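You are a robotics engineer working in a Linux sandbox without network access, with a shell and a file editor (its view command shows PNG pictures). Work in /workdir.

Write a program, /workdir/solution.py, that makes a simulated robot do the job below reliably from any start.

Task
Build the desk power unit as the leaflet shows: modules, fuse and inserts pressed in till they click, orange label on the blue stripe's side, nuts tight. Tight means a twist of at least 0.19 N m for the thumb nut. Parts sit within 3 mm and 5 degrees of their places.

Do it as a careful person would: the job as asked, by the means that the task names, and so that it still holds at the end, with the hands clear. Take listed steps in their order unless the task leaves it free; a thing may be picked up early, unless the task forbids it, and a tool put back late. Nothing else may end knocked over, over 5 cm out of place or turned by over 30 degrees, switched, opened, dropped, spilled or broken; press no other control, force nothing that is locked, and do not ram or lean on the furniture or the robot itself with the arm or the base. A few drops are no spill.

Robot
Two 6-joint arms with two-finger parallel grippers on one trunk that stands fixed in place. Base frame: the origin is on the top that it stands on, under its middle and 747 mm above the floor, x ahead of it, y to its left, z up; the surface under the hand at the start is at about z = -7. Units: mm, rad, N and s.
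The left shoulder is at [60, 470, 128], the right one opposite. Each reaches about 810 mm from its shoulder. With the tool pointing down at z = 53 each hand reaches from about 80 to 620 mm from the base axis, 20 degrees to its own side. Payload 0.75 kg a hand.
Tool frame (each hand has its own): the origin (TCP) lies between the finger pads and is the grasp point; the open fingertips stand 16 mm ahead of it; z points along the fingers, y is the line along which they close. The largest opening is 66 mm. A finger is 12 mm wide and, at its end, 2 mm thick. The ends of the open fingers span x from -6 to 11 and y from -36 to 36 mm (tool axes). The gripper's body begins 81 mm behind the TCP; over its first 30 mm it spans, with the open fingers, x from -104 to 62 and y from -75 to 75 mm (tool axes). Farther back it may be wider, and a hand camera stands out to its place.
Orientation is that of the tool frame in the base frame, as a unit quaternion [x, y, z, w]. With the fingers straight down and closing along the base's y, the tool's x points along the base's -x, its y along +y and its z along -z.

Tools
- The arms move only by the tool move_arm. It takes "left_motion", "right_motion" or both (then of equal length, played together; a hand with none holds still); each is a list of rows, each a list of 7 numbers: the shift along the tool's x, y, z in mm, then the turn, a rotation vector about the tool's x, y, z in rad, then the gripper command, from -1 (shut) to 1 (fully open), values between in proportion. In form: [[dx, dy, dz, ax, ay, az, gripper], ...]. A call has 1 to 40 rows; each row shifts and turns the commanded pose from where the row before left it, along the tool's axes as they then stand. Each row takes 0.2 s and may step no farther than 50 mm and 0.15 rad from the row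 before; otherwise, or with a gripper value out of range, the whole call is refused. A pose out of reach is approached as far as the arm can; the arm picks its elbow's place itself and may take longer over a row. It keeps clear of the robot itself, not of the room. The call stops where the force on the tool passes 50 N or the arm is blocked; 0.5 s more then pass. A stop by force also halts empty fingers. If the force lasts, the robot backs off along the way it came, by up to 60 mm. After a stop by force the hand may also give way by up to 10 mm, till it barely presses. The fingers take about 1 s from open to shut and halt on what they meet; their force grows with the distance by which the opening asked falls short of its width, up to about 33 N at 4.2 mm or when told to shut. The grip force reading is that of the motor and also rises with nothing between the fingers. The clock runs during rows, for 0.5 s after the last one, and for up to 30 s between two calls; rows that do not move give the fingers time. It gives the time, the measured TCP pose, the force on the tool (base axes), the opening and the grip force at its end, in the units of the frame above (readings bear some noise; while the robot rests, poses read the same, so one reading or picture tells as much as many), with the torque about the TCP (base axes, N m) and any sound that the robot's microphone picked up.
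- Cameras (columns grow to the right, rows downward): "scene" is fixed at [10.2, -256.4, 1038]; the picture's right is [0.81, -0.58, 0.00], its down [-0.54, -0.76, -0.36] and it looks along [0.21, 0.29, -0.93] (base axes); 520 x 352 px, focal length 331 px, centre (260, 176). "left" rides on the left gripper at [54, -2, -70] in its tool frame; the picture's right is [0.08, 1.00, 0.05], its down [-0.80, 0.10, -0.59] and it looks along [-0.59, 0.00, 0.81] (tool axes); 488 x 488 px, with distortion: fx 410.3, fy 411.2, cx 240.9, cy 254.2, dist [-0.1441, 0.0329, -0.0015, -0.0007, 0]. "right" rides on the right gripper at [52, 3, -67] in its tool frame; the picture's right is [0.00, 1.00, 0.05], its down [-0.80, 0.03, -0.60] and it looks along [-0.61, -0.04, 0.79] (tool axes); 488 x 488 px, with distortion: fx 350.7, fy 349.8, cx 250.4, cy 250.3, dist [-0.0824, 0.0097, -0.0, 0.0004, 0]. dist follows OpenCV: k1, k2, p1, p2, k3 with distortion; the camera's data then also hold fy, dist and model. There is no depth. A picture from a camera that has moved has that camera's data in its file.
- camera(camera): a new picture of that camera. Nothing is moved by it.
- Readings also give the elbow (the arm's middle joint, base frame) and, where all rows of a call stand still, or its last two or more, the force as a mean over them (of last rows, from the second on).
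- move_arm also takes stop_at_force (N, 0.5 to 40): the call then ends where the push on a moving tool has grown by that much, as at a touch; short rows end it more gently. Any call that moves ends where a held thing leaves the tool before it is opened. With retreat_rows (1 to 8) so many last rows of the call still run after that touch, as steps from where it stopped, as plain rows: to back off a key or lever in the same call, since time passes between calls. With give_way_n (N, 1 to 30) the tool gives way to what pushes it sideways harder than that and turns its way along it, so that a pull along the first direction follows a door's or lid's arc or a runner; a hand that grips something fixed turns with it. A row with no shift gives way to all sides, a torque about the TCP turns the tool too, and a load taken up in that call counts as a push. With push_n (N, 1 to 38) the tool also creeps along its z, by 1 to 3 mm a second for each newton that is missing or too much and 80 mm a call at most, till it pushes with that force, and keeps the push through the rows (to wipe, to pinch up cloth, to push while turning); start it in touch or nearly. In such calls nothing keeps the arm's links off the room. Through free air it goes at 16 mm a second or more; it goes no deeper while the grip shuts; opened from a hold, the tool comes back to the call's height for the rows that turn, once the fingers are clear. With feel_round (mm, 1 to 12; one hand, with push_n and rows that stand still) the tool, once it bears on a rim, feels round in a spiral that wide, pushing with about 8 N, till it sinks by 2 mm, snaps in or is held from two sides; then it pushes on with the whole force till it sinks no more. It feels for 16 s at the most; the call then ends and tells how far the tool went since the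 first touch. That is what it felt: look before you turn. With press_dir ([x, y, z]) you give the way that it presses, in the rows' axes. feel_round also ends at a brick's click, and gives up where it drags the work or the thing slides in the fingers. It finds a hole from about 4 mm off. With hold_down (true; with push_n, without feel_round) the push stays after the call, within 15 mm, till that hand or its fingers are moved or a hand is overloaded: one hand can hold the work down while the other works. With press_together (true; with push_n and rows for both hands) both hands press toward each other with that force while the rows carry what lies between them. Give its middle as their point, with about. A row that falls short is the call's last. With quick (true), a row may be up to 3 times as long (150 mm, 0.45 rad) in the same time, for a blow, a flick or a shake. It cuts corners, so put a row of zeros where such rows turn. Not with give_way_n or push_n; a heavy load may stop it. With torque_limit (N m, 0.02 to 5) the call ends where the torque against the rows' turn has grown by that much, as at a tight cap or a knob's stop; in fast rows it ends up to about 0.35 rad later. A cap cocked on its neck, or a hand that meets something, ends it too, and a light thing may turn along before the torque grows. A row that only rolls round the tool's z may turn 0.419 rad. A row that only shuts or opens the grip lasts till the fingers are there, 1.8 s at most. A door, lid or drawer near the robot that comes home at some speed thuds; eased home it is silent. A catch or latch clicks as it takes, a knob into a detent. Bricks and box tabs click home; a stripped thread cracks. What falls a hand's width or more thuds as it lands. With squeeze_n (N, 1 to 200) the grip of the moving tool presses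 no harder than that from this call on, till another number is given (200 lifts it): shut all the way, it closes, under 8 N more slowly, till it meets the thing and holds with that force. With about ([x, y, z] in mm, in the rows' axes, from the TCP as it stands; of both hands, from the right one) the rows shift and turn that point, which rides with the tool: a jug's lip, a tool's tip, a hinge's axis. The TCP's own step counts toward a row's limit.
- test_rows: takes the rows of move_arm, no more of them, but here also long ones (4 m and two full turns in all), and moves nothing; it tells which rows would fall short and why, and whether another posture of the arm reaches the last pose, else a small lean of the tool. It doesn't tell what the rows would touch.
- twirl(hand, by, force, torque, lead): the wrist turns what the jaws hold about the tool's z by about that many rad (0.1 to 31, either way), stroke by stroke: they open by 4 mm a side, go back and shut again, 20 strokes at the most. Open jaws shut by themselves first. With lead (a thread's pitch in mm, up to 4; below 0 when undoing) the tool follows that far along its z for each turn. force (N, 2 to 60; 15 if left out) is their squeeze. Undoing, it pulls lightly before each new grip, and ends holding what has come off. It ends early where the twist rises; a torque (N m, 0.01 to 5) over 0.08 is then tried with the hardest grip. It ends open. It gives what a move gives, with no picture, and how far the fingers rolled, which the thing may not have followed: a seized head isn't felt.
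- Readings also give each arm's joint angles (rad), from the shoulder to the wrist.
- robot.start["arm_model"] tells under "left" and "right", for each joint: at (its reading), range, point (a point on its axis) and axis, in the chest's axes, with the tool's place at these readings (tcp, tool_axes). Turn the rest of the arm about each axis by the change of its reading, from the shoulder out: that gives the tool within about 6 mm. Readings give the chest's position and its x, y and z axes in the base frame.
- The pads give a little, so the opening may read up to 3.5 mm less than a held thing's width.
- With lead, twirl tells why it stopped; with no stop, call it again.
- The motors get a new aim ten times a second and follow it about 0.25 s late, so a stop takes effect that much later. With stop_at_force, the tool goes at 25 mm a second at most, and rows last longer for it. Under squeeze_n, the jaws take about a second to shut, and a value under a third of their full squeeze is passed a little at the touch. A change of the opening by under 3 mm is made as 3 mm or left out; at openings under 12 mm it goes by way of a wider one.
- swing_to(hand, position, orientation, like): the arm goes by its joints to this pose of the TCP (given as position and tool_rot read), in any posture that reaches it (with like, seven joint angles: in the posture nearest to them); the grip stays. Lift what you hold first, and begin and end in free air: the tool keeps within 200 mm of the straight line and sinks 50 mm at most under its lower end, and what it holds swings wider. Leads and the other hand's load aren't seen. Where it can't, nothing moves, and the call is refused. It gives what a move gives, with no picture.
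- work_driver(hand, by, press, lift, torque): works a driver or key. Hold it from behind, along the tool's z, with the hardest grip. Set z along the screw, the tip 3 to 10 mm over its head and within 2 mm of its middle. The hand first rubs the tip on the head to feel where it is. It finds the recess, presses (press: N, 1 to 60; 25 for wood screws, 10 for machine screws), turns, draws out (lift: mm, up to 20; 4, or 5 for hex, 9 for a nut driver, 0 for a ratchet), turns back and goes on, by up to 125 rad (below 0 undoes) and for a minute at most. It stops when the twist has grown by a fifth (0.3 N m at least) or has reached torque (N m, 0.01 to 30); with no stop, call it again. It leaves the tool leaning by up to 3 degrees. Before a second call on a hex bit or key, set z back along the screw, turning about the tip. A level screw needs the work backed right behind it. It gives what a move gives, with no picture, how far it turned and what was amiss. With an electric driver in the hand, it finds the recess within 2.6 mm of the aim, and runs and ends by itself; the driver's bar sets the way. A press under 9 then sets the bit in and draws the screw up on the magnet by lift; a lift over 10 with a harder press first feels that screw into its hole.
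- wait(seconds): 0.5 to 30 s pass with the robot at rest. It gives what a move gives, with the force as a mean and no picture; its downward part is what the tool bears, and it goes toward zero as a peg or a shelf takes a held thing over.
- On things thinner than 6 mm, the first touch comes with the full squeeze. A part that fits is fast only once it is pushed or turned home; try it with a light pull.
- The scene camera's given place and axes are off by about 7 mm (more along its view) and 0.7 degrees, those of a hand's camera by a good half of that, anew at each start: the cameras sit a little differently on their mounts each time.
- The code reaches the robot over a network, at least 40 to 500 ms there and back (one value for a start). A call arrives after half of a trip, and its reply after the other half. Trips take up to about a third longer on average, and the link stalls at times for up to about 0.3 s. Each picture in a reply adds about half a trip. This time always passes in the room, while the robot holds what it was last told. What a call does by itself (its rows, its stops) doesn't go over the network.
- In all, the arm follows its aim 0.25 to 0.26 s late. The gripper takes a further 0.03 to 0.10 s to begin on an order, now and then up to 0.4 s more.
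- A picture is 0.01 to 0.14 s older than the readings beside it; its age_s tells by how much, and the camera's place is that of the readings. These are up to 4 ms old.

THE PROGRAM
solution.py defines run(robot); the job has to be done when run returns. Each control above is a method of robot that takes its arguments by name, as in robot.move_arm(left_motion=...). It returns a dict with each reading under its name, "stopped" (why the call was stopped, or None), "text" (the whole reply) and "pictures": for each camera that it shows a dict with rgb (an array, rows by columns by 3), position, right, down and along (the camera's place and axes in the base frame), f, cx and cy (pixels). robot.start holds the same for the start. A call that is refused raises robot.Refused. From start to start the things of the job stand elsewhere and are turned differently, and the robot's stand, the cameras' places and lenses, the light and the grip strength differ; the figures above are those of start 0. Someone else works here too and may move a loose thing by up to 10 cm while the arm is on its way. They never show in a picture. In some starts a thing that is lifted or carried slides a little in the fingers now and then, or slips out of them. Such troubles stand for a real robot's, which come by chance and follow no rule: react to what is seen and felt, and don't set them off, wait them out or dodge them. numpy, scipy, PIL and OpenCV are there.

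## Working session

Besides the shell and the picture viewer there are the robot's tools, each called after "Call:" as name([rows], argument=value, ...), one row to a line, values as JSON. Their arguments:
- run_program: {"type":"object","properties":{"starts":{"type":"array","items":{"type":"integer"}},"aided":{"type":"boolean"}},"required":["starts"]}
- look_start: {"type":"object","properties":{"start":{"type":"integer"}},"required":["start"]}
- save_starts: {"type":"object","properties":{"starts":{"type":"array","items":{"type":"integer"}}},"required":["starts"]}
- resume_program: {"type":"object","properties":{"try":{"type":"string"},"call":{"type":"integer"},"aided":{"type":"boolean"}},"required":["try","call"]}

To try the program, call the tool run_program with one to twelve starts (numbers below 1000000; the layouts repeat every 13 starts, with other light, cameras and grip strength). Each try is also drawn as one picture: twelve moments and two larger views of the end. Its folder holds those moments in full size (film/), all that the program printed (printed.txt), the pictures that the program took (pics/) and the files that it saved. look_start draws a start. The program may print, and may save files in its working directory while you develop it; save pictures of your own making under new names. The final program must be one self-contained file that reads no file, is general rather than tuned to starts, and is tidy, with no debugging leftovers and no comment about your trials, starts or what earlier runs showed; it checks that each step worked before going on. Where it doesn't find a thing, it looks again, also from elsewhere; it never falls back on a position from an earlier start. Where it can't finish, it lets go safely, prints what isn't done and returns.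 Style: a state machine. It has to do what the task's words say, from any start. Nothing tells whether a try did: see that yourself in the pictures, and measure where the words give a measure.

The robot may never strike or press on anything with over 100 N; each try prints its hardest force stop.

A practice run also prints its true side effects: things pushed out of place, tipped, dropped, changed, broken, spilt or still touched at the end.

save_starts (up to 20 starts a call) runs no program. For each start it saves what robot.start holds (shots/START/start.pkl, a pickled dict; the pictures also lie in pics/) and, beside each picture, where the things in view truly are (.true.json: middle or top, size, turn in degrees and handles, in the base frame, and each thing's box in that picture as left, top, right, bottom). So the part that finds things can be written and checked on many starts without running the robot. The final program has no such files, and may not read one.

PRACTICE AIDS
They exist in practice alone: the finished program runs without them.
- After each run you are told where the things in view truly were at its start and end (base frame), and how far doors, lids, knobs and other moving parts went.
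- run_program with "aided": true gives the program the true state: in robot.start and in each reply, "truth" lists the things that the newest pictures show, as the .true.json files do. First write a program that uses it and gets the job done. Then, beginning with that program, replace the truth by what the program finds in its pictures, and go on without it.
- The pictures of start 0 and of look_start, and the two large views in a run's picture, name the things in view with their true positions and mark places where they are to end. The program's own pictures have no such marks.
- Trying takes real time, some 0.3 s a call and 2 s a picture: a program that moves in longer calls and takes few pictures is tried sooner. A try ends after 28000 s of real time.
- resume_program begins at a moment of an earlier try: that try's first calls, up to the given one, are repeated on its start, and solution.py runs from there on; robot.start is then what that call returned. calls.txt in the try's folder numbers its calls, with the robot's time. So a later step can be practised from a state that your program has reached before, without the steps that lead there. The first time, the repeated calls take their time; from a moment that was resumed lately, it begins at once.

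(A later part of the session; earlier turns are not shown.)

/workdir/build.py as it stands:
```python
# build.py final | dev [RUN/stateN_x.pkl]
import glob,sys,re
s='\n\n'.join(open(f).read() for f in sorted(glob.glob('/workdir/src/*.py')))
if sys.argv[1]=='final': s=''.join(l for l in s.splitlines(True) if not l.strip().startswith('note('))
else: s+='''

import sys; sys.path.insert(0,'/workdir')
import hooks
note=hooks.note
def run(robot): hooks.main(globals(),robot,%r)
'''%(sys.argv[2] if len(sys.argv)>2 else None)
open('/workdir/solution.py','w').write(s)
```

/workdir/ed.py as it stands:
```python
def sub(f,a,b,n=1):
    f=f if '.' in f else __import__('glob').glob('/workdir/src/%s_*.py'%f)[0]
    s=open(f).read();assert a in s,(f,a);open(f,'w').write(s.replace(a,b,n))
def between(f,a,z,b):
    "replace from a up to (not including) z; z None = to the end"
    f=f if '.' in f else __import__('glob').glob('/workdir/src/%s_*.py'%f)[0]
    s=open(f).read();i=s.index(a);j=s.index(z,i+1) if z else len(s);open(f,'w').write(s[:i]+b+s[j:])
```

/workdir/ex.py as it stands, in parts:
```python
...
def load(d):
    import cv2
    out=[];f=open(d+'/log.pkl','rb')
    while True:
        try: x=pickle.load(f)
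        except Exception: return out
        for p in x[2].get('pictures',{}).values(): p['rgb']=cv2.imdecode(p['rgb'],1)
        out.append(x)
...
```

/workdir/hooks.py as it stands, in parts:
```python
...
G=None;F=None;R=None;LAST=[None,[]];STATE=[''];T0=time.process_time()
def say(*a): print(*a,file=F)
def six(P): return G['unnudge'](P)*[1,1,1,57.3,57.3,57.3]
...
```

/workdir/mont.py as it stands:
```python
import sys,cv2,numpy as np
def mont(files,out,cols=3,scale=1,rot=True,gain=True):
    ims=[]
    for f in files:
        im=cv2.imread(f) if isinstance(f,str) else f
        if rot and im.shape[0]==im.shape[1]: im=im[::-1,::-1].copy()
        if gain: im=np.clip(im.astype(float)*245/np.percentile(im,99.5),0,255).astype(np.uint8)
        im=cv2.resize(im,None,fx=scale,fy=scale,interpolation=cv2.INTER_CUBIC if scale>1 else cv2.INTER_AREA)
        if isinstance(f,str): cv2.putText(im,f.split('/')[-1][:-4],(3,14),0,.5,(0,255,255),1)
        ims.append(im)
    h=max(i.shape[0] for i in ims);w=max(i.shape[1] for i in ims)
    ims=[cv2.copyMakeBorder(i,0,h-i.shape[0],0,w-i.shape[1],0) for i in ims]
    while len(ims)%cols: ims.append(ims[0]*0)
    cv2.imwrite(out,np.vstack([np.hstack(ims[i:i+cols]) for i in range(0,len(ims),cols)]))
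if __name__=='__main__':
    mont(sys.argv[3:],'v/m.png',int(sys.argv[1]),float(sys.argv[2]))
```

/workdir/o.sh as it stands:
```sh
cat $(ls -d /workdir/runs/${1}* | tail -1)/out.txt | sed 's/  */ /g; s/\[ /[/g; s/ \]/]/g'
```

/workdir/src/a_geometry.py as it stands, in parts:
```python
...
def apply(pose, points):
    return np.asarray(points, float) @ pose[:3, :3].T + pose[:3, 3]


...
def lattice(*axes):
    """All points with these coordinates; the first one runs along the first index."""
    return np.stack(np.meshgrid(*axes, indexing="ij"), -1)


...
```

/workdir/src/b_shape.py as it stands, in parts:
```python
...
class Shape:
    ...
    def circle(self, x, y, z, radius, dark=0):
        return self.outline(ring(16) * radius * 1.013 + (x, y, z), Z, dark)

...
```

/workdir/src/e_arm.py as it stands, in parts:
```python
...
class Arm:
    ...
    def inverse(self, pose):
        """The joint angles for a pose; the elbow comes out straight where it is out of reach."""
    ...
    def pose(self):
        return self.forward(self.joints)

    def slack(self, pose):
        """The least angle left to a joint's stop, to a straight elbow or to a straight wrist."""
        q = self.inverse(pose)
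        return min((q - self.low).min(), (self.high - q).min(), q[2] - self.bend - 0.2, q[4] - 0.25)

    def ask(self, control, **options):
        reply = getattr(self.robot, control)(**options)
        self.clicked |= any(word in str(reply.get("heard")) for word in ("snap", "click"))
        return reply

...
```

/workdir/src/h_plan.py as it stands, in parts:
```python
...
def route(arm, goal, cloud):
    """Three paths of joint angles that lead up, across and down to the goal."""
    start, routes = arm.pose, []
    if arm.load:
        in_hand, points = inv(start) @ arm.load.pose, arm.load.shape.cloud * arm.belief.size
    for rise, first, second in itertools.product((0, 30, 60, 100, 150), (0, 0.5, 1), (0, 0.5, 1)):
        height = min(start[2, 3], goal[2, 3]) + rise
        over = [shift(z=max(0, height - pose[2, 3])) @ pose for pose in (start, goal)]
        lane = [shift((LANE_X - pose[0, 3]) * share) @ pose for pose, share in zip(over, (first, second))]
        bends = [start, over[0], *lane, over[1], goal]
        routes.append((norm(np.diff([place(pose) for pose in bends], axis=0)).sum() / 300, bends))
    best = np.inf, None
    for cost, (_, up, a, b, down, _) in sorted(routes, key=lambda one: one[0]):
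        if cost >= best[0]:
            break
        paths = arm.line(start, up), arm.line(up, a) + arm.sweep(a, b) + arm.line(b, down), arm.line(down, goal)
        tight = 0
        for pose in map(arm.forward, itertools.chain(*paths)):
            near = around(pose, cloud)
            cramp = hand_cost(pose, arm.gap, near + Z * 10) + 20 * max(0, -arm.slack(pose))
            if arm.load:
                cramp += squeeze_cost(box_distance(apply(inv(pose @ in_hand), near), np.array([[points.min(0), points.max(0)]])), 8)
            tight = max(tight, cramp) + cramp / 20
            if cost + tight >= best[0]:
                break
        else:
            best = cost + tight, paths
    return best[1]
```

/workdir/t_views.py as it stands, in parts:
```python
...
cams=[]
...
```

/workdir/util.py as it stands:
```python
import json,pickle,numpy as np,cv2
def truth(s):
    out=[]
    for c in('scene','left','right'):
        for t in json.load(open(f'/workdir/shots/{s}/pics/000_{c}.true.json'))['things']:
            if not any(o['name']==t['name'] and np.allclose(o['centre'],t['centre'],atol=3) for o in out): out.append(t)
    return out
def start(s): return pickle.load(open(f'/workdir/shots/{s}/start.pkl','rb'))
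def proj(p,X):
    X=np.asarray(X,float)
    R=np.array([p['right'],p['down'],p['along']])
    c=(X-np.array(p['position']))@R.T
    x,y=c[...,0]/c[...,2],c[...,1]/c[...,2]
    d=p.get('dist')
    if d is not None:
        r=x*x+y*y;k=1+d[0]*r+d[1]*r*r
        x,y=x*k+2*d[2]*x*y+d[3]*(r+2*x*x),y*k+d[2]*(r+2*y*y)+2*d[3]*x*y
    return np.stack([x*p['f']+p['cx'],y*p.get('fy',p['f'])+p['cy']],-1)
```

Call:
run_program(starts=[26,27,28,29], aided=true)

```text
start 26: the program crashed; ended at 72 s after 44 calls; force stops 0; side effects: none; picture: runs/024_start26/film.png
truly, at the start (base frame, mm): socket trough middle [366.0, -21.0, 25.0], turned -91.0 degrees; cover frame middle [276.0, -41.0, -1.0], turned -90.0 degrees; switch module middle [433.0, 171.0, 16.0], turned -51.0 degrees; fuse module middle [340.0, 400.0, 15.0], turned 49.0 degrees; socket module middle [239.0, 330.0, 15.0], turned 171.0 degrees; socket module middle [141.0, -7.0, 15.0], turned 27.0 degrees; data module middle [155.0, 222.0, 15.0], turned -85.0 degrees; charger module middle [95.0, -87.0, 15.0], turned -168.0 degrees; fuse carrier middle [444.0, -108.0, 1.0], turned 110.0 degrees; network insert middle [250.0, -279.0, 2.0], turned 4.0 degrees; network insert middle [454.0, -342.0, 2.0], turned -122.0 degrees; thumb nut middle [532.0, 267.0, 0.0], turned -74.0 degrees; thumb nut middle [73.0, -252.0, 0.0], turned -60.0 degrees; parts holder middle [412.0, -261.0, 1.0], turned -124.0 degrees; leaflet middle [616.0, 27.0, 121.0], turned -90.0 degrees; two-way radio middle [599.0, 486.0, 79.0], turned -41.0 degrees
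truly, at the end (base frame, mm): socket trough middle [366.0, -21.0, 25.0], turned -91.0 degrees; cover frame middle [276.0, -41.0, -1.0], turned -90.0 degrees; switch module middle [433.0, 171.0, 16.0], turned -51.0 degrees; fuse module middle [340.0, 400.0, 15.0], turned 49.0 degrees; socket module middle [239.0, 330.0, 15.0], turned 171.0 degrees; socket module middle [141.0, -7.0, 15.0], turned 27.0 degrees; data module middle [155.0, 222.0, 15.0], turned -85.0 degrees; charger module middle [95.0, -87.0, 15.0], turned -168.0 degrees; fuse carrier middle [444.0, -108.0, 1.0], turned 110.0 degrees; network insert middle [250.0, -279.0, 2.0], turned 4.0 degrees; network insert middle [454.0, -342.0, 2.0], turned -122.0 degrees; thumb nut middle [532.0, 267.0, 0.0], turned -74.0 degrees; thumb nut middle [73.0, -252.0, 0.0], turned -60.0 degrees; parts holder middle [412.0, -261.0, 1.0], turned -124.0 degrees; two-way radio middle [599.0, 486.0, 79.0], turned -41.0 degrees
Traceback (most recent call last):
  File "solution.py", line 1767, in run
    def run(robot): hooks.main(globals(),robot,None)
                    ~~~~~~~~~~^^^^^^^^^^^^^^^^^^^^^^
  File "/workdir/hooks.py", line 61, in main
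    j.run(getattr(j,state));say('END left',len(j.steps),'cpu %.0f'%(time.process_time()-T0))
    ~~~~~^^^^^^^^^^^^^^^^^^
  File "solution.py", line 1352, in run
    state = state()
  File "solution.py", line 1372, in survey
    bench.search([thing for thing in bench.missing if thing.kind.length > 200], [scene], witnesses=pictures)
    ~~~~~~~~~~~~^^^^^^^^^^^^^^^^^^^^^^^^^^^^^^^^^^^^^^^^^^^^^^^^^^^^^^^^^^^^^^^^^^^^^^^^^^^^^^^^^^^^^^^^^^^^
  File "solution.py", line 1092, in search
    self.identify(thing, self.guesses(thing, scans[thing.kind]), pictures, witnesses)
    ~~~~~~~~~~~~~^^^^^^^^^^^^^^^^^^^^^^^^^^^^^^^^^^^^^^^^^^^^^^^^^^^^^^^^^^^^^^^^^^^^
  File "solution.py", line 1131, in identify
    note("identify", thing, outcomes, pictures)
    ~~~~^^^^^^^^^^^^^^^^^^^^^^^^^^^^^^^^^^^^^^^
  File "/workdir/hooks.py", line 29, in note
    say('   id',o.kind.name,*['%.2f'%w+('' if v['base'] is None else '@%d,%d y%d l%d %s'%(*v['base'][:2,3],G['yaw_of'](v['base'])*57.3,v['lean'],votes(v['votes']) if i==0 else '')) for i,(w,_,_,v) in enumerate(out[:3])],sep=' | ')
    ~~~^^^^^^^^^^^^^^^^^^^^^^^^^^^^^^^^^^^^^^^^^^^^^^^^^^^^^^^^^^^^^^^^^^^^^^^^^^^^^^^^^^^^^^^^^^^^^^^^^^^^^^^^^^^^^^^^^^^^^^^^^^^^^^^^^^^^^^^^^^^^^^^^^^^^^^^^^^^^^^^^^^^^^^^^^^^^^^^^^^^^^^^^^^^^^^^^^^^^^^^^^^^^^^^^^^^^^^^^^^^^^^^
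TypeError: say() got an unexpected keyword argument 'sep'

start 27: the program ran to its end; ended at 637 s after 335 calls; force stops 0; side effects: none; picture: runs/024_start27/film.png
truly, at the start (base frame, mm): socket trough middle [427.0, 7.0, 28.0], turned -99.0 degrees; cover frame middle [216.0, 0.0, 1.0], turned -119.0 degrees; switch module middle [465.0, -270.0, 19.0], turned 165.0 degrees; fuse module middle [441.0, 230.0, 17.0], turned -78.0 degrees; socket module middle [267.0, -435.0, 17.0], turned -131.0 degrees; socket module middle [300.0, 440.0, 17.0], turned -33.0 degrees; data module middle [343.0, 343.0, 17.0], turned 153.0 degrees; charger module middle [323.0, 272.0, 17.0], turned -155.0 degrees; fuse carrier middle [76.0, 247.0, 4.0], turned 6.0 degrees; network insert middle [177.0, -227.0, 4.0], turned -117.0 degrees; network insert middle [188.0, -350.0, 4.0], turned -103.0 degrees; thumb nut middle [148.0, -331.0, 2.0], turned -19.0 degrees; thumb nut middle [585.0, -292.0, 2.0], turned -132.0 degrees; parts holder middle [387.0, -292.0, 3.0], turned -88.0 degrees; leaflet middle [596.0, -23.0, 118.0], turned -97.0 degrees
truly, at the end (base frame, mm): socket trough middle [427.0, 7.0, 28.0], turned -99.0 degrees; cover frame middle [216.0, 0.0, 1.0], turned -119.0 degrees; switch module middle [465.0, -270.0, 19.0], turned 165.0 degrees; fuse module middle [441.0, 230.0, 17.0], turned -78.0 degrees; socket module middle [267.0, -435.0, 17.0], turned -131.0 degrees; socket module middle [300.0, 440.0, 17.0], turned -33.0 degrees; data module middle [343.0, 343.0, 17.0], turned 153.0 degrees; charger module middle [323.0, 272.0, 17.0], turned -155.0 degrees; network insert middle [177.0, -227.0, 4.0], turned -117.0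 degrees; network insert middle [188.0, -350.0, 4.0], turned -103.0 degrees; thumb nut middle [148.0, -331.0, 2.0], turned -19.0 degrees; thumb nut middle [585.0, -292.0, 2.0], turned -132.0 degrees; parts holder middle [387.0, -292.0, 3.0], turned -88.0 degrees
Setback: the right arm was stopped: stopped in row 9 (right hand): the arm was blocked (upper arm on something outside); the commanded pose is now the measured one.
Setback: the right arm was stopped: stopped in row 9 (right hand): the arm was blocked (upper arm on something outside); the commanded pose is now the measured one.
Setback: the right arm was stopped: stopped in row 9 (right hand): the arm was blocked (upper arm on something outside); the commanded pose is now the measured one.
Setback: the right arm was stopped: stopped in row 9 (right hand): the arm was blocked (upper arm on something outside); the commanded pose is now the measured one.
Setback: the right arm was stopped: stopped in row 9 (right hand): the arm was blocked (upper arm on something outside); the commanded pose is now the measured one.
Setback: the right arm was stopped: stopped in row 9 (right hand): the arm was blocked (upper arm on something outside); the commanded pose is now the measured one.
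Setback: the right arm was stopped: stopped in row 9 (right hand): the arm was blocked (upper arm on something outside); the commanded pose is now the measured one.
Setback: the right arm was stopped: stopped in row 9 (right hand): the arm was blocked (upper arm on something outside); the commanded pose is now the measured one.
Setback: the right arm was stopped: stopped in row 9 (right hand): the arm was blocked (upper arm on something outside); the commanded pose is now the measured one.
Not done: the switch module is not built in.
Not done: the fuse module is not built in.
Not done: the socket module is not built in.
Not done: the socket module is not built in.
Not done: the data module is not built in.
Not done: the charger module is not built in.
Not done: the network insert is not built in.
Not done: the network insert is not built in.
Not done: the fuse carrier is not built in.
Not done: the cover frame is not built in.
Not done: the thumb nut is not built in.
Not done: the thumb nut is not built in.

start 28: the program ran to its end; ended at 599 s after 335 calls; force stops 0; side effects: none; picture: runs/024_start28/film.png
truly, at the start (base frame, mm): socket trough middle [371.0, -12.0, 32.0], turned -98.0 degrees; cover frame middle [266.0, -129.0, 4.0], turned -96.0 degrees; fuse module middle [342.0, -514.0, 20.0], turned 67.0 degrees; socket module middle [310.0, 258.0, 20.0], turned -93.0 degrees; socket module middle [464.0, 58.0, 20.0], turned 133.0 degrees; data module middle [121.0, 108.0, 20.0], turned 161.0 degrees; charger module middle [579.0, -255.0, 20.0], turned -129.0 degrees; fuse carrier middle [474.0, -67.0, 7.0], turned -62.0 degrees; network insert middle [189.0, 22.0, 7.0], turned 0.0 degrees; network insert middle [163.0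, -212.0, 7.0], turned -138.0 degrees; thumb nut middle [245.0, 387.0, 5.0], turned 100.0 degrees; thumb nut middle [505.0, -197.0, 5.0], turned 169.0 degrees; parts holder middle [366.0, -372.0, 6.0], turned -146.0 degrees; leaflet middle [632.0, 33.0, 125.0], turned -96.0 degrees
truly, at the end (base frame, mm): socket trough middle [371.0, -12.0, 32.0], turned -98.0 degrees; cover frame middle [266.0, -129.0, 4.0], turned -96.0 degrees; switch module middle [351.0, 347.0, 22.0], turned 29.0 degrees; fuse module middle [342.0, -514.0, 20.0], turned 67.0 degrees; socket module middle [310.0, 258.0, 20.0], turned -93.0 degrees; socket module middle [464.0, 58.0, 20.0], turned 133.0 degrees; data module middle [121.0, 108.0, 20.0], turned 161.0 degrees; charger module middle [579.0, -255.0, 20.0], turned -129.0 degrees; fuse carrier middle [474.0, -67.0, 7.0], turned -62.0 degrees; network insert middle [189.0, 22.0, 7.0], turned 0.0 degrees; network insert middle [163.0, -212.0, 7.0], turned -138.0 degrees; thumb nut middle [245.0, 387.0, 5.0], turned 100.0 degrees; thumb nut middle [505.0, -197.0, 5.0], turned 169.0 degrees; parts holder middle [366.0, -372.0, 6.0], turned -146.0 degrees
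Setback: the right arm was stopped: stopped in row 9 (right hand): the arm was blocked (upper arm on something outside); the commanded pose is now the measured one.
Setback: the right arm was stopped: stopped in row 9 (right hand): the arm was blocked (upper arm on something outside); the commanded pose is now the measured one.
Setback: the right arm was stopped: stopped in row 9 (right hand): the arm was blocked (upper arm on something outside); the commanded pose is now the measured one.
Setback: the right arm was stopped: stopped in row 9 (right hand): the arm was blocked (upper arm on something outside); the commanded pose is now the measured one.
Setback: the right arm was stopped: stopped in row 9 (right hand): the arm was blocked (upper arm on something outside); the commanded pose is now the measured one.
Setback: the right arm was stopped: stopped in row 9 (right hand): the arm was blocked (upper arm on something outside); the commanded pose is now the measured one.
Setback: the right arm was stopped: stopped in row 9 (right hand): the arm was blocked (upper arm on something outside); the commanded pose is now the measured one.
Setback: the right arm was stopped: stopped in row 9 (right hand): the arm was blocked (upper arm on something outside); the commanded pose is now the measured one.
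Setback: the right arm was stopped: stopped in row 9 (right hand): the arm was blocked (upper arm on something outside); the commanded pose is now the measured one.
Not done: the switch module is not built in.
Not done: the fuse module is not built in.
Not done: the socket module is not built in.
Not done: the socket module is not built in.
Not done: the data module is not built in.
Not done: the charger module is not built in.
Not done: the network insert is not built in.
Not done: the network insert is not built in.
Not done: the fuse carrier is not built in.
Not done: the cover frame is not built in.
Not done: the thumb nut is not built in.
Not done: the thumb nut is not built in.

start 29: the program crashed; ended at 87 s after 44 calls; force stops 0; side effects: none; picture: runs/024_start29/film.png
truly, at the start (base frame, mm): socket trough middle [361.0, -25.0, 27.0], turned -105.0 degrees; cover frame middle [156.0, 6.0, 0.0], turned -107.0 degrees; switch module middle [354.0, 237.0, 17.0], turned 137.0 degrees; fuse module middle [516.0, 251.0, 16.0], turned -67.0 degrees; socket module middle [172.0, -244.0, 16.0], turned 78.0 degrees; data module middle [424.0, 302.0, 16.0], turned 67.0 degrees; charger module middle [419.0, 399.0, 16.0], turned 28.0 degrees; fuse carrier middle [420.0, -194.0, 2.0], turned -132.0 degrees; network insert middle [203.0, 219.0, 2.0], turned -45.0 degrees; network insert middle [371.0, -251.0, 2.0], turned 122.0 degrees; thumb nut middle [442.0, 0.0, 1.0], turned 119.0 degrees; leaflet middle [589.0, -17.0, 126.0], turned -95.0 degrees
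truly, at the end (base frame, mm): socket trough middle [361.0, -25.0, 27.0], turned -105.0 degrees; cover frame middle [156.0, 6.0, 0.0], turned -107.0 degrees; switch module middle [354.0, 237.0, 17.0], turned 137.0 degrees; fuse module middle [516.0, 251.0, 16.0], turned -67.0 degrees; socket module middle [253.0, -332.0, 16.0], turned -50.0 degrees; data module middle [424.0, 302.0, 16.0], turned 67.0 degrees; charger module middle [419.0, 399.0, 16.0], turned 28.0 degrees; network insert middle [203.0, 219.0, 2.0], turned -45.0 degrees; network insert middle [371.0, -251.0, 2.0], turned 122.0 degrees; parts holder middle [342.0, -378.0, 16.0], turned -110.0 degrees; two-way radio middle [641.0, 436.0, 22.0], turned 52.0 degrees
Traceback (most recent call last):
  File "solution.py", line 1767, in run
    def run(robot): hooks.main(globals(),robot,None)
                    ~~~~~~~~~~^^^^^^^^^^^^^^^^^^^^^^
  File "/workdir/hooks.py", line 61, in main
    j.run(getattr(j,state));say('END left',len(j.steps),'cpu %.0f'%(time.process_time()-T0))
    ~~~~~^^^^^^^^^^^^^^^^^^
  File "solution.py", line 1352, in run
    state = state()
  File "solution.py", line 1372, in survey
    bench.search([thing for thing in bench.missing if thing.kind.length > 200], [scene], witnesses=pictures)
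    ~~~~~~~~~~~~^^^^^^^^^^^^^^^^^^^^^^^^^^^^^^^^^^^^^^^^^^^^^^^^^^^^^^^^^^^^^^^^^^^^^^^^^^^^^^^^^^^^^^^^^^^^
  File "solution.py", line 1092, in search
    self.identify(thing, self.guesses(thing, scans[thing.kind]), pictures, witnesses)
    ~~~~~~~~~~~~~^^^^^^^^^^^^^^^^^^^^^^^^^^^^^^^^^^^^^^^^^^^^^^^^^^^^^^^^^^^^^^^^^^^^
  File "solution.py", line 1131, in identify
    note("identify", thing, outcomes, pictures)
    ~~~~^^^^^^^^^^^^^^^^^^^^^^^^^^^^^^^^^^^^^^^
  File "/workdir/hooks.py", line 29, in note
    say('   id',o.kind.name,*['%.2f'%w+('' if v['base'] is None else '@%d,%d y%d l%d %s'%(*v['base'][:2,3],G['yaw_of'](v['base'])*57.3,v['lean'],votes(v['votes']) if i==0 else '')) for i,(w,_,_,v) in enumerate(out[:3])],sep=' | ')
    ~~~^^^^^^^^^^^^^^^^^^^^^^^^^^^^^^^^^^^^^^^^^^^^^^^^^^^^^^^^^^^^^^^^^^^^^^^^^^^^^^^^^^^^^^^^^^^^^^^^^^^^^^^^^^^^^^^^^^^^^^^^^^^^^^^^^^^^^^^^^^^^^^^^^^^^^^^^^^^^^^^^^^^^^^^^^^^^^^^^^^^^^^^^^^^^^^^^^^^^^^^^^^^^^^^^^^^^^^^^^^^^^^^
TypeError: say() got an unexpected keyword argument 'sep'
```

```bash
cd /workdir && sed -i 's/def say(\*a): print(\*a,file=F)/def say(*a,**k): print(*a,file=F,**k)/' hooks.py && sh o.sh 024_start27 | head -8; python - <<'E'
from dev import *
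for s in (27,28):
  L=load('runs/024_start%d'%s)
  for i,(n,k,r) in enumerate(L[:45]):
    if n=='move_arm' and 'right_motion' in k: print(i,len(k['right_motion']),r['right_position'],r['right_joint angles'],r['right_elbow'],r['right_contact_force'],r['stopped'] and 'STOP')
print(L[0][2]['arm_model']['right'])
E
```

```text
== survey switch module call 0 t0 cpu0
 ! 37 stopped in row 9 (right hand): the arm was blocked (upper arm on something outside); the commanded pose is now the measured one 
TROUBLE the right arm was stopped: stopped in row 9 (right hand): the arm was blocked (upper arm on something outside); the commanded pose is now the measured one
== recover switch module call 37 t69 cpu1
== survey switch module call 37 t69 cpu1
 ! 74 stopped in row 9 (right hand): the arm was blocked (upper arm on something outside); the commanded pose is now the measured one 
TROUBLE the right arm was stopped: stopped in row 9 (right hand): the arm was blocked (upper arm on something outside); the commanded pose is now the measured one
== recover switch module call 74 t140 cpu2
1 11 [300.2, -401.5, 239.3] [0.272, -0.363, 0.0, 1.902, 0.009, 1.597, 0.271] [11.0, -483.9, 430.0] [4.7, 2.1, 2.4] None
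23 11 [319.5, -120.4, 235.5] [0.934, 0.283, 0.0, 1.169, -0.002, 1.707, 0.414] [144.1, -357.0, 400.1] [-4.9, -7.9, -3.8] None
25 11 [378.7, -116.9, 241.7] [0.834, 0.447, 0.0, 0.894, 0.005, 1.799, 1.351] [182.9, -334.1, 372.9] [-6.3, -6.5, -3.5] None
27 8 [440.9, -182.3, 239.9] [0.646, 0.457, 0.0, 0.881, 0.002, 1.805, 1.695] [208.3, -358.0, 370.9] [-9.7, -7.2, -6.3] None
29 10 [202.7, -180.6, 239.9] [1.117, -0.127, 0.0, 1.677, -0.009, 1.583, 2.168] [68.9, -451.1, 432.9] [3.7, 6.8, 2.8] None
31 27 [198.8, 1.9, 236.7] [1.285, 0.545, 0.0, 0.747, -0.002, 1.866, -0.806] [118.0, -271.9, 354.1] [-3.2, -12.4, -6.5] None
33 12 [439.7, -179.8, 238.1] [0.648, 0.454, 0.0, 0.895, 0.014, 1.792, -2.492] [207.1, -358.9, 371.8] [-9.7, -6.7, -6.3] None
35 19 [440.2, -420.0, 239.9] [0.126, 0.08, 0.0, 1.433, 0.01, 1.625, -0.923] [143.0, -459.9, 422.1] [8.7, 1.3, 2.6] None
37 10 [229.3, -369.3, 238.3] [0.534, -0.534, 0.0, 2.033, 0.002, 1.646, -0.922] [-26.9, -522.0, 416.9] [-2.1, 0.5, -3.9] STOP
38 14 [302.5, -399.2, 240.8] [0.286, -0.349, 0.0, 1.887, -0.003, 1.607, 0.288] [15.1, -483.0, 430.0] [-4.6, -0.9, -2.9] None
1 6 [299.3, -400.0, 241.6] [0.281, -0.363, 0.0, 1.895, 0.005, 1.607, 0.279] [11.1, -484.0, 430.0] [6.3, 1.1, 2.9] None
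23 11 [321.6, -120.4, 233.1] [0.934, 0.286, 0.0, 1.173, -0.012, 1.7, 0.414] [144.2, -356.0, 398.9] [-6.1, -8.7, -5.6] None
25 11 [379.9, -118.2, 240.0] [0.829, 0.447, 0.0, 0.899, 0.012, 1.798, 1.347] [184.0, -335.0, 373.0] [-9.0, -8.7, -6.4] None
27 8 [441.3, -180.2, 240.0] [0.649, 0.463, 0.0, 0.873, 0.002, 1.806, 1.7] [209.1, -357.0, 370.2] [-8.8, -7.0, -6.2] None
29 10 [199.2, -181.5, 241.2] [1.129, -0.14, 0.0, 1.684, -0.014, 1.581, 2.18] [67.0, -454.0, 433.0] [3.4, 6.7, 3.3] None
31 27 [198.6, 0.5, 234.7] [1.285, 0.534, 0.0, 0.773, -0.003, 1.85, -0.813] [117.1, -274.0, 356.1] [-3.6, -14.5, -6.5] None
33 12 [441.4, -179.3, 237.9] [0.646, 0.469, 0.0, 0.869, 0.016, 1.808, -2.498] [211.1, -356.0, 368.9] [-9.6, -7.7, -5.8] None
35 19 [439.6, -420.1, 238.9] [0.127, 0.079, 0.0, 1.438, 0.007, 1.623, -0.927] [142.1, -459.1, 422.1] [8.6, 1.9, 2.9] None
37 10 [222.4, -365.7, 239.6] [0.578, -0.552, 0.0, 2.04, -0.005, 1.649, -0.887] [-29.0, -528.0, 414.9] [-2.8, -0.9, -2.8] STOP
38 14 [301.1, -397.8, 240.4] [0.284, -0.351, 0.0, 1.89, 0.007, 1.609, 0.284] [15.0, -483.1, 430.1] [-4.9, -2.1, -2.8] None
{'at': [0.44541, -0.0576, 0.0, 1.54758, -0.00227, 1.66627, 0.44314], 'range': [[-3.05433, 3.05433], [-1.81514, 1.22173], [0.0, 0.0], [0.03491, 3.10669], [-3.05433, 3.05433], [-1.8326, 2.19911], [-3.05433, 3.05433]], 'point': [[60.0, -470.0, -48.0], [60.0, -470.0, 0.0], [60.0, -470.0, 0.0], [98.1, -451.8, 303.0], [277.9, -365.9, 319.1], [367.9, -323.0, 327.2], [366.6, -323.9, 222.4]], 'axis': [[0.0, 0.0, 1.0], [-0.4309, 0.9024, 0.0], [0.0, 0.0, 0.0], [-0.4309, 0.9024, 0.0], [0.8995, 0.4295, 0.0807], [-0.4307, 0.9025, -0.0023], [-0.0122, -0.0084, -0.9999]], 'slides': [False, False, False, False, False, False, False], 'tcp': [365.5, -324.7, 127.5], 'tool_axes': [[-0.9999, -0.0012, 0.0114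], [-0.0013, 1.0, -0.0084], [-0.0114, -0.0084, -0.9999]]}
```

View /workdir/runs/024_start27/film.png

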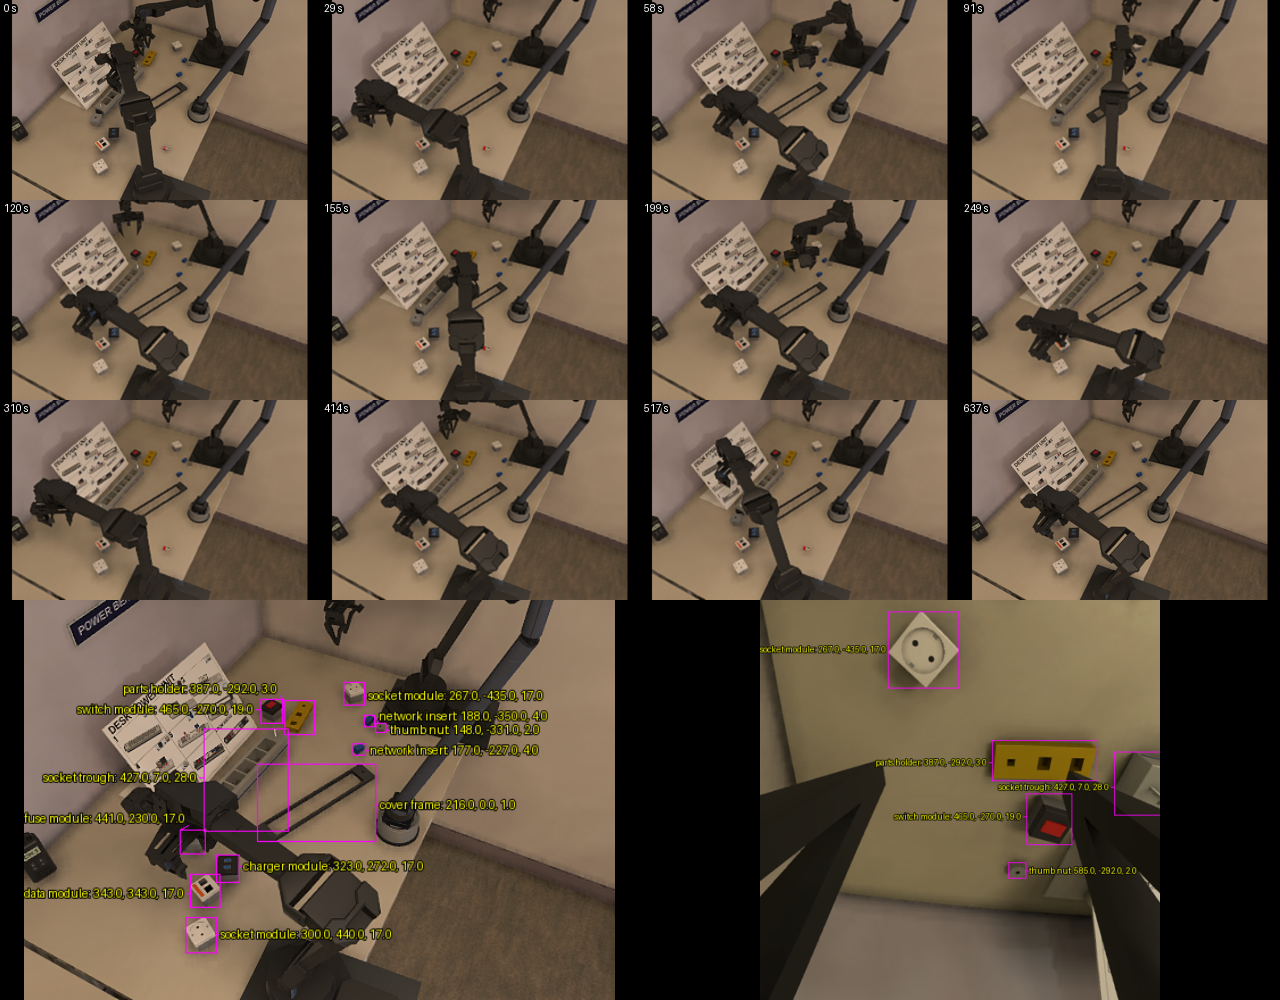

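```bash
cd /workdir && python - <<'E'
from dev import *
ims=[]
for s in range(13):
    p=util.start(s)['pictures']['scene'];im=p['rgb'][:,:,::-1].copy()
    im=np.clip(im*(245/np.percentile(im,99)),0,255).astype(np.uint8)
    for y in(-600,-650,-700,600,700):
        for x in range(0,800,50):
            u=util.proj(p,[x,y,-7]);cv2.circle(im,tuple(int(v) for v in u),1,(0,255,0) if abs(y)==600 else (0,0,255),-1)
    cv2.putText(im,str(s),(5,20),0,.7,(0,255,255),2);ims.append(im)
mont(ims,'v/m.png',4,0.95,gain=False)
E
```

```text
(no output)
```

View /workdir/v/m.png

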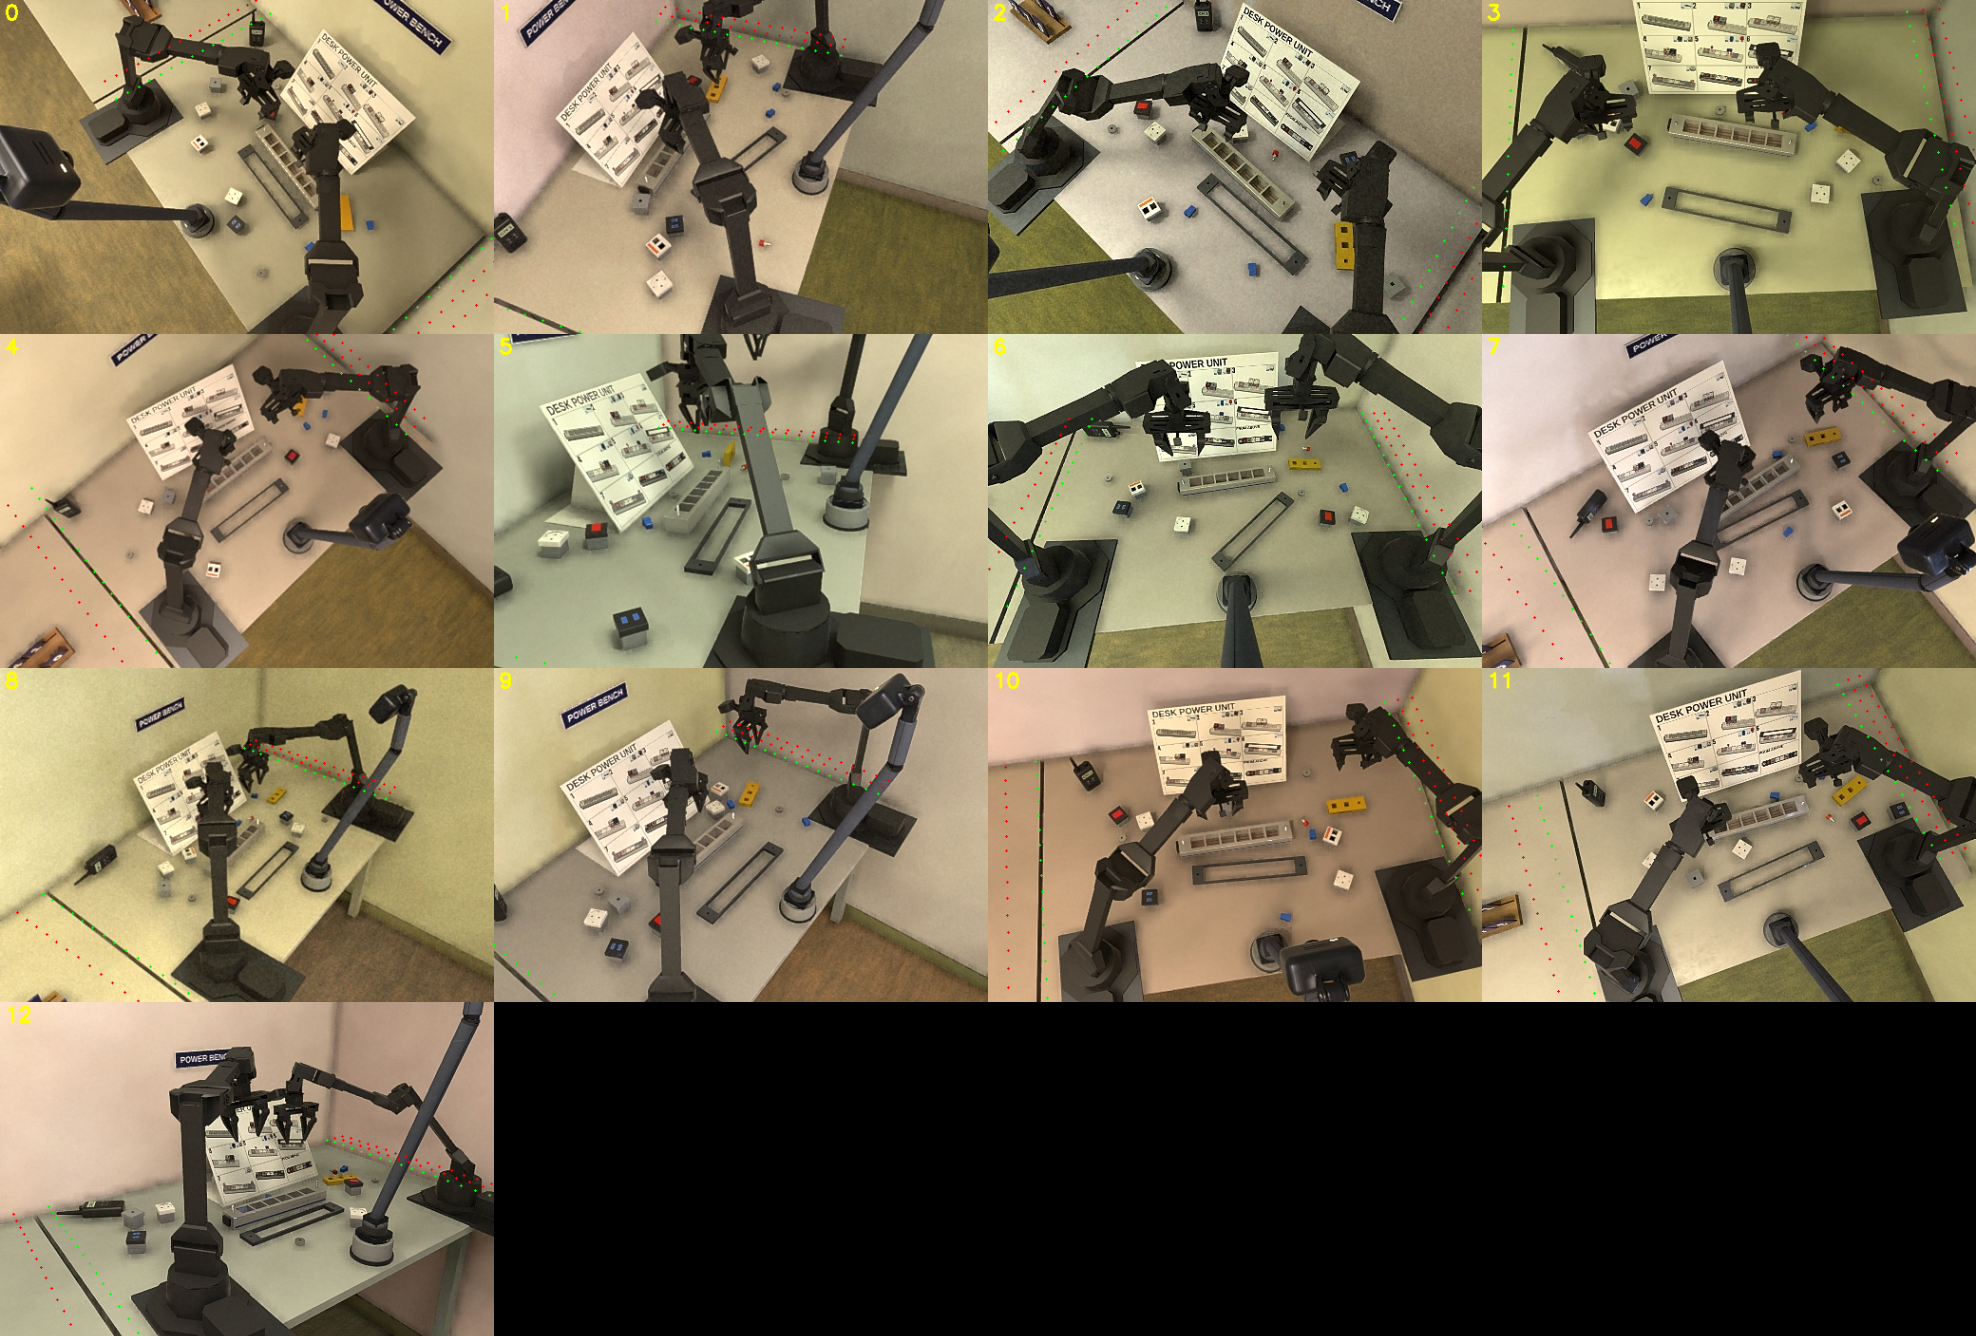

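```bash
cd /workdir && cat t_views.py && python - <<'E'
from ed import *
between('e','    def slack(self, pose):','    def ask(','''    def slack(self, pose):
        """The least angle left to a joint's stop, a straight elbow or wrist, or an elbow that swings out past the base."""
        q = self.inverse(pose)
        overhang = (26 - self.upper * np.sin(q[1])) * max(np.sin(q[0]), 0) + 40 * np.cos(q[0])
        return min((q - self.low).min(), (self.high - q).min(), q[2] - self.bend - 0.2, q[4] - 0.25, 1 - overhang / 100)

''')
sub('h','20 * max(0, -arm.slack(pose))','40 * max(0, 0.03 - arm.slack(pose))')
E
```

```text
from dev import *
# coverage of candidate survey views for several cameras
G=BENCH[(BENCH[:,0]>40)&(BENCH[:,0]<670)&(abs(BENCH[:,1])<560)][::3]
G=G[(np.minimum(norm(G[:,:2]-(60,470)),norm(G[:,:2]-(60,-470)))<690)&(np.maximum(abs(G[:,0]-60),abs(abs(G[:,1])-470))>120)&(norm(G)>70)]
class R:
    def __init__(s,n): s.start=util.start(n)
    def camera(s,camera): return s.start
cams=[]
for n in range(0,16):
    r=R(n);B=Belief();cams.append([Arm(r,B,h) for h in('left','right')])
print([int(c[0].snap().focal[0]) for c in cams])
for gap in(66,0):
    pics=[]
    for c in cams:
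        for a in c: a.gap=gap
        pics.append([a.snap() for a in c])
    V=[(x,y,w) for x in range(200,500,60) for y in range(0,500,60) for w in range(-180,180,30)]
    pose=lambda a,v:upright((v[0],-a.side*v[1],240),a.side*v[2]*DEG)@DOWN
    V=[v for v in V if cams[0][0].slack(pose(cams[0][0],v))>.15]
    C=np.zeros((len(V),len(cams),len(G)),np.float32)
    for i,v in enumerate(V):
        for j,c in enumerate(cams):
            for a,p in zip(c,pics[j]):
                E=a.mount@inv(pose(a,v));ok=np.ones(len(G),bool)
                for d in((25,0,30),(-25,0,30),(0,25,30),(0,-25,30)): ok&=p.shows(apply(E,G+d))
                C[i,j]+=ok*ramp(norm(apply(E,G)),640,420)
    f=lambda S:np.exp(-1.3*S).mean((-1,-2));ch=[]
    for k in range(10):
        ch.append(f(C+C[ch].sum(0)).argmin())
        if k in(7,9):
            for _ in range(2):
                for i in range(len(ch)): ch[i]=f(C+C[ch].sum(0)-C[ch[i]]).argmin()
            S=C[ch].sum(0);print(gap,k+1,'%.3f'%f(S),'<.5: %.3f <1.3: %.3f'%((S<.5).mean(),(S<1.3).mean()),[V[i] for i in ch])
```

```bash
cd /workdir && sed -i 's/for gap in(66,0)/for gap in(66,)/' t_views.py && time python t_views.py
```

```text
[410, 376, 377, 395, 384, 317, 391, 367, 407, 335, 348, 361, 346, 362, 334, 320]
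66 8 0.076 <.5: 0.002 <1.3: 0.099 [(320, 420, 30), (440, 240, 90), (200, 480, 0), (380, 360, 150), (440, 420, 60), (260, 480, 120), (440, 180, -60), (320, 180, 120)]
66 10 0.041 <.5: 0.001 <1.3: 0.031 [(320, 420, 30), (260, 60, 0), (200, 480, 0), (320, 360, 150), (320, 300, 30), (260, 480, 120), (440, 180, -60), (380, 120, 150), (260, 420, 0), (440, 180, -180)]
real	0m13.369s
user	0m15.102s
sys	0m1.104s
```

```bash
cd /workdir && python - <<'E'
from ed import *
sub('t_views.py',"v))>.15]","v))>.15 and abs(apply(pose(cams[0][0],v),lattice((-104,62),(-70,70),[0]).reshape(-1,3))[:,1]).max()<555]")
E
python t_views.py
```

```text
[410, 376, 377, 395, 384, 317, 391, 367, 407, 335, 348, 361, 346, 362, 334, 320]
66 8 0.073 <.5: 0.005 <1.3: 0.095 [(200, 60, 90), (320, 420, 30), (440, 180, -180), (200, 480, 0), (440, 240, 90), (440, 420, 60), (320, 360, 150), (260, 420, 0)]
66 10 0.041 <.5: 0.001 <1.3: 0.041 [(200, 120, 90), (320, 420, 30), (440, 180, -180), (200, 480, 0), (440, 240, 90), (440, 420, 60), (320, 420, 150), (260, 420, 0), (440, 180, -60), (200, 0, -90)]
```

```bash
cd /workdir && python - <<'E'
from ed import *
between('i','LOOKOUTS = (','MOST_SETBACKS','''LOOKOUTS = ((200, 0, -90), (440, 180, -60), (260, 420, 0), (200, 480, 0), (320, 420, 30), (440, 420, 60),
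            (440, 240, 90), (200, 120, 90), (440, 180, 180), (320, 420, 150))
''')
E
python build.py dev
```

```text
(no output)
```

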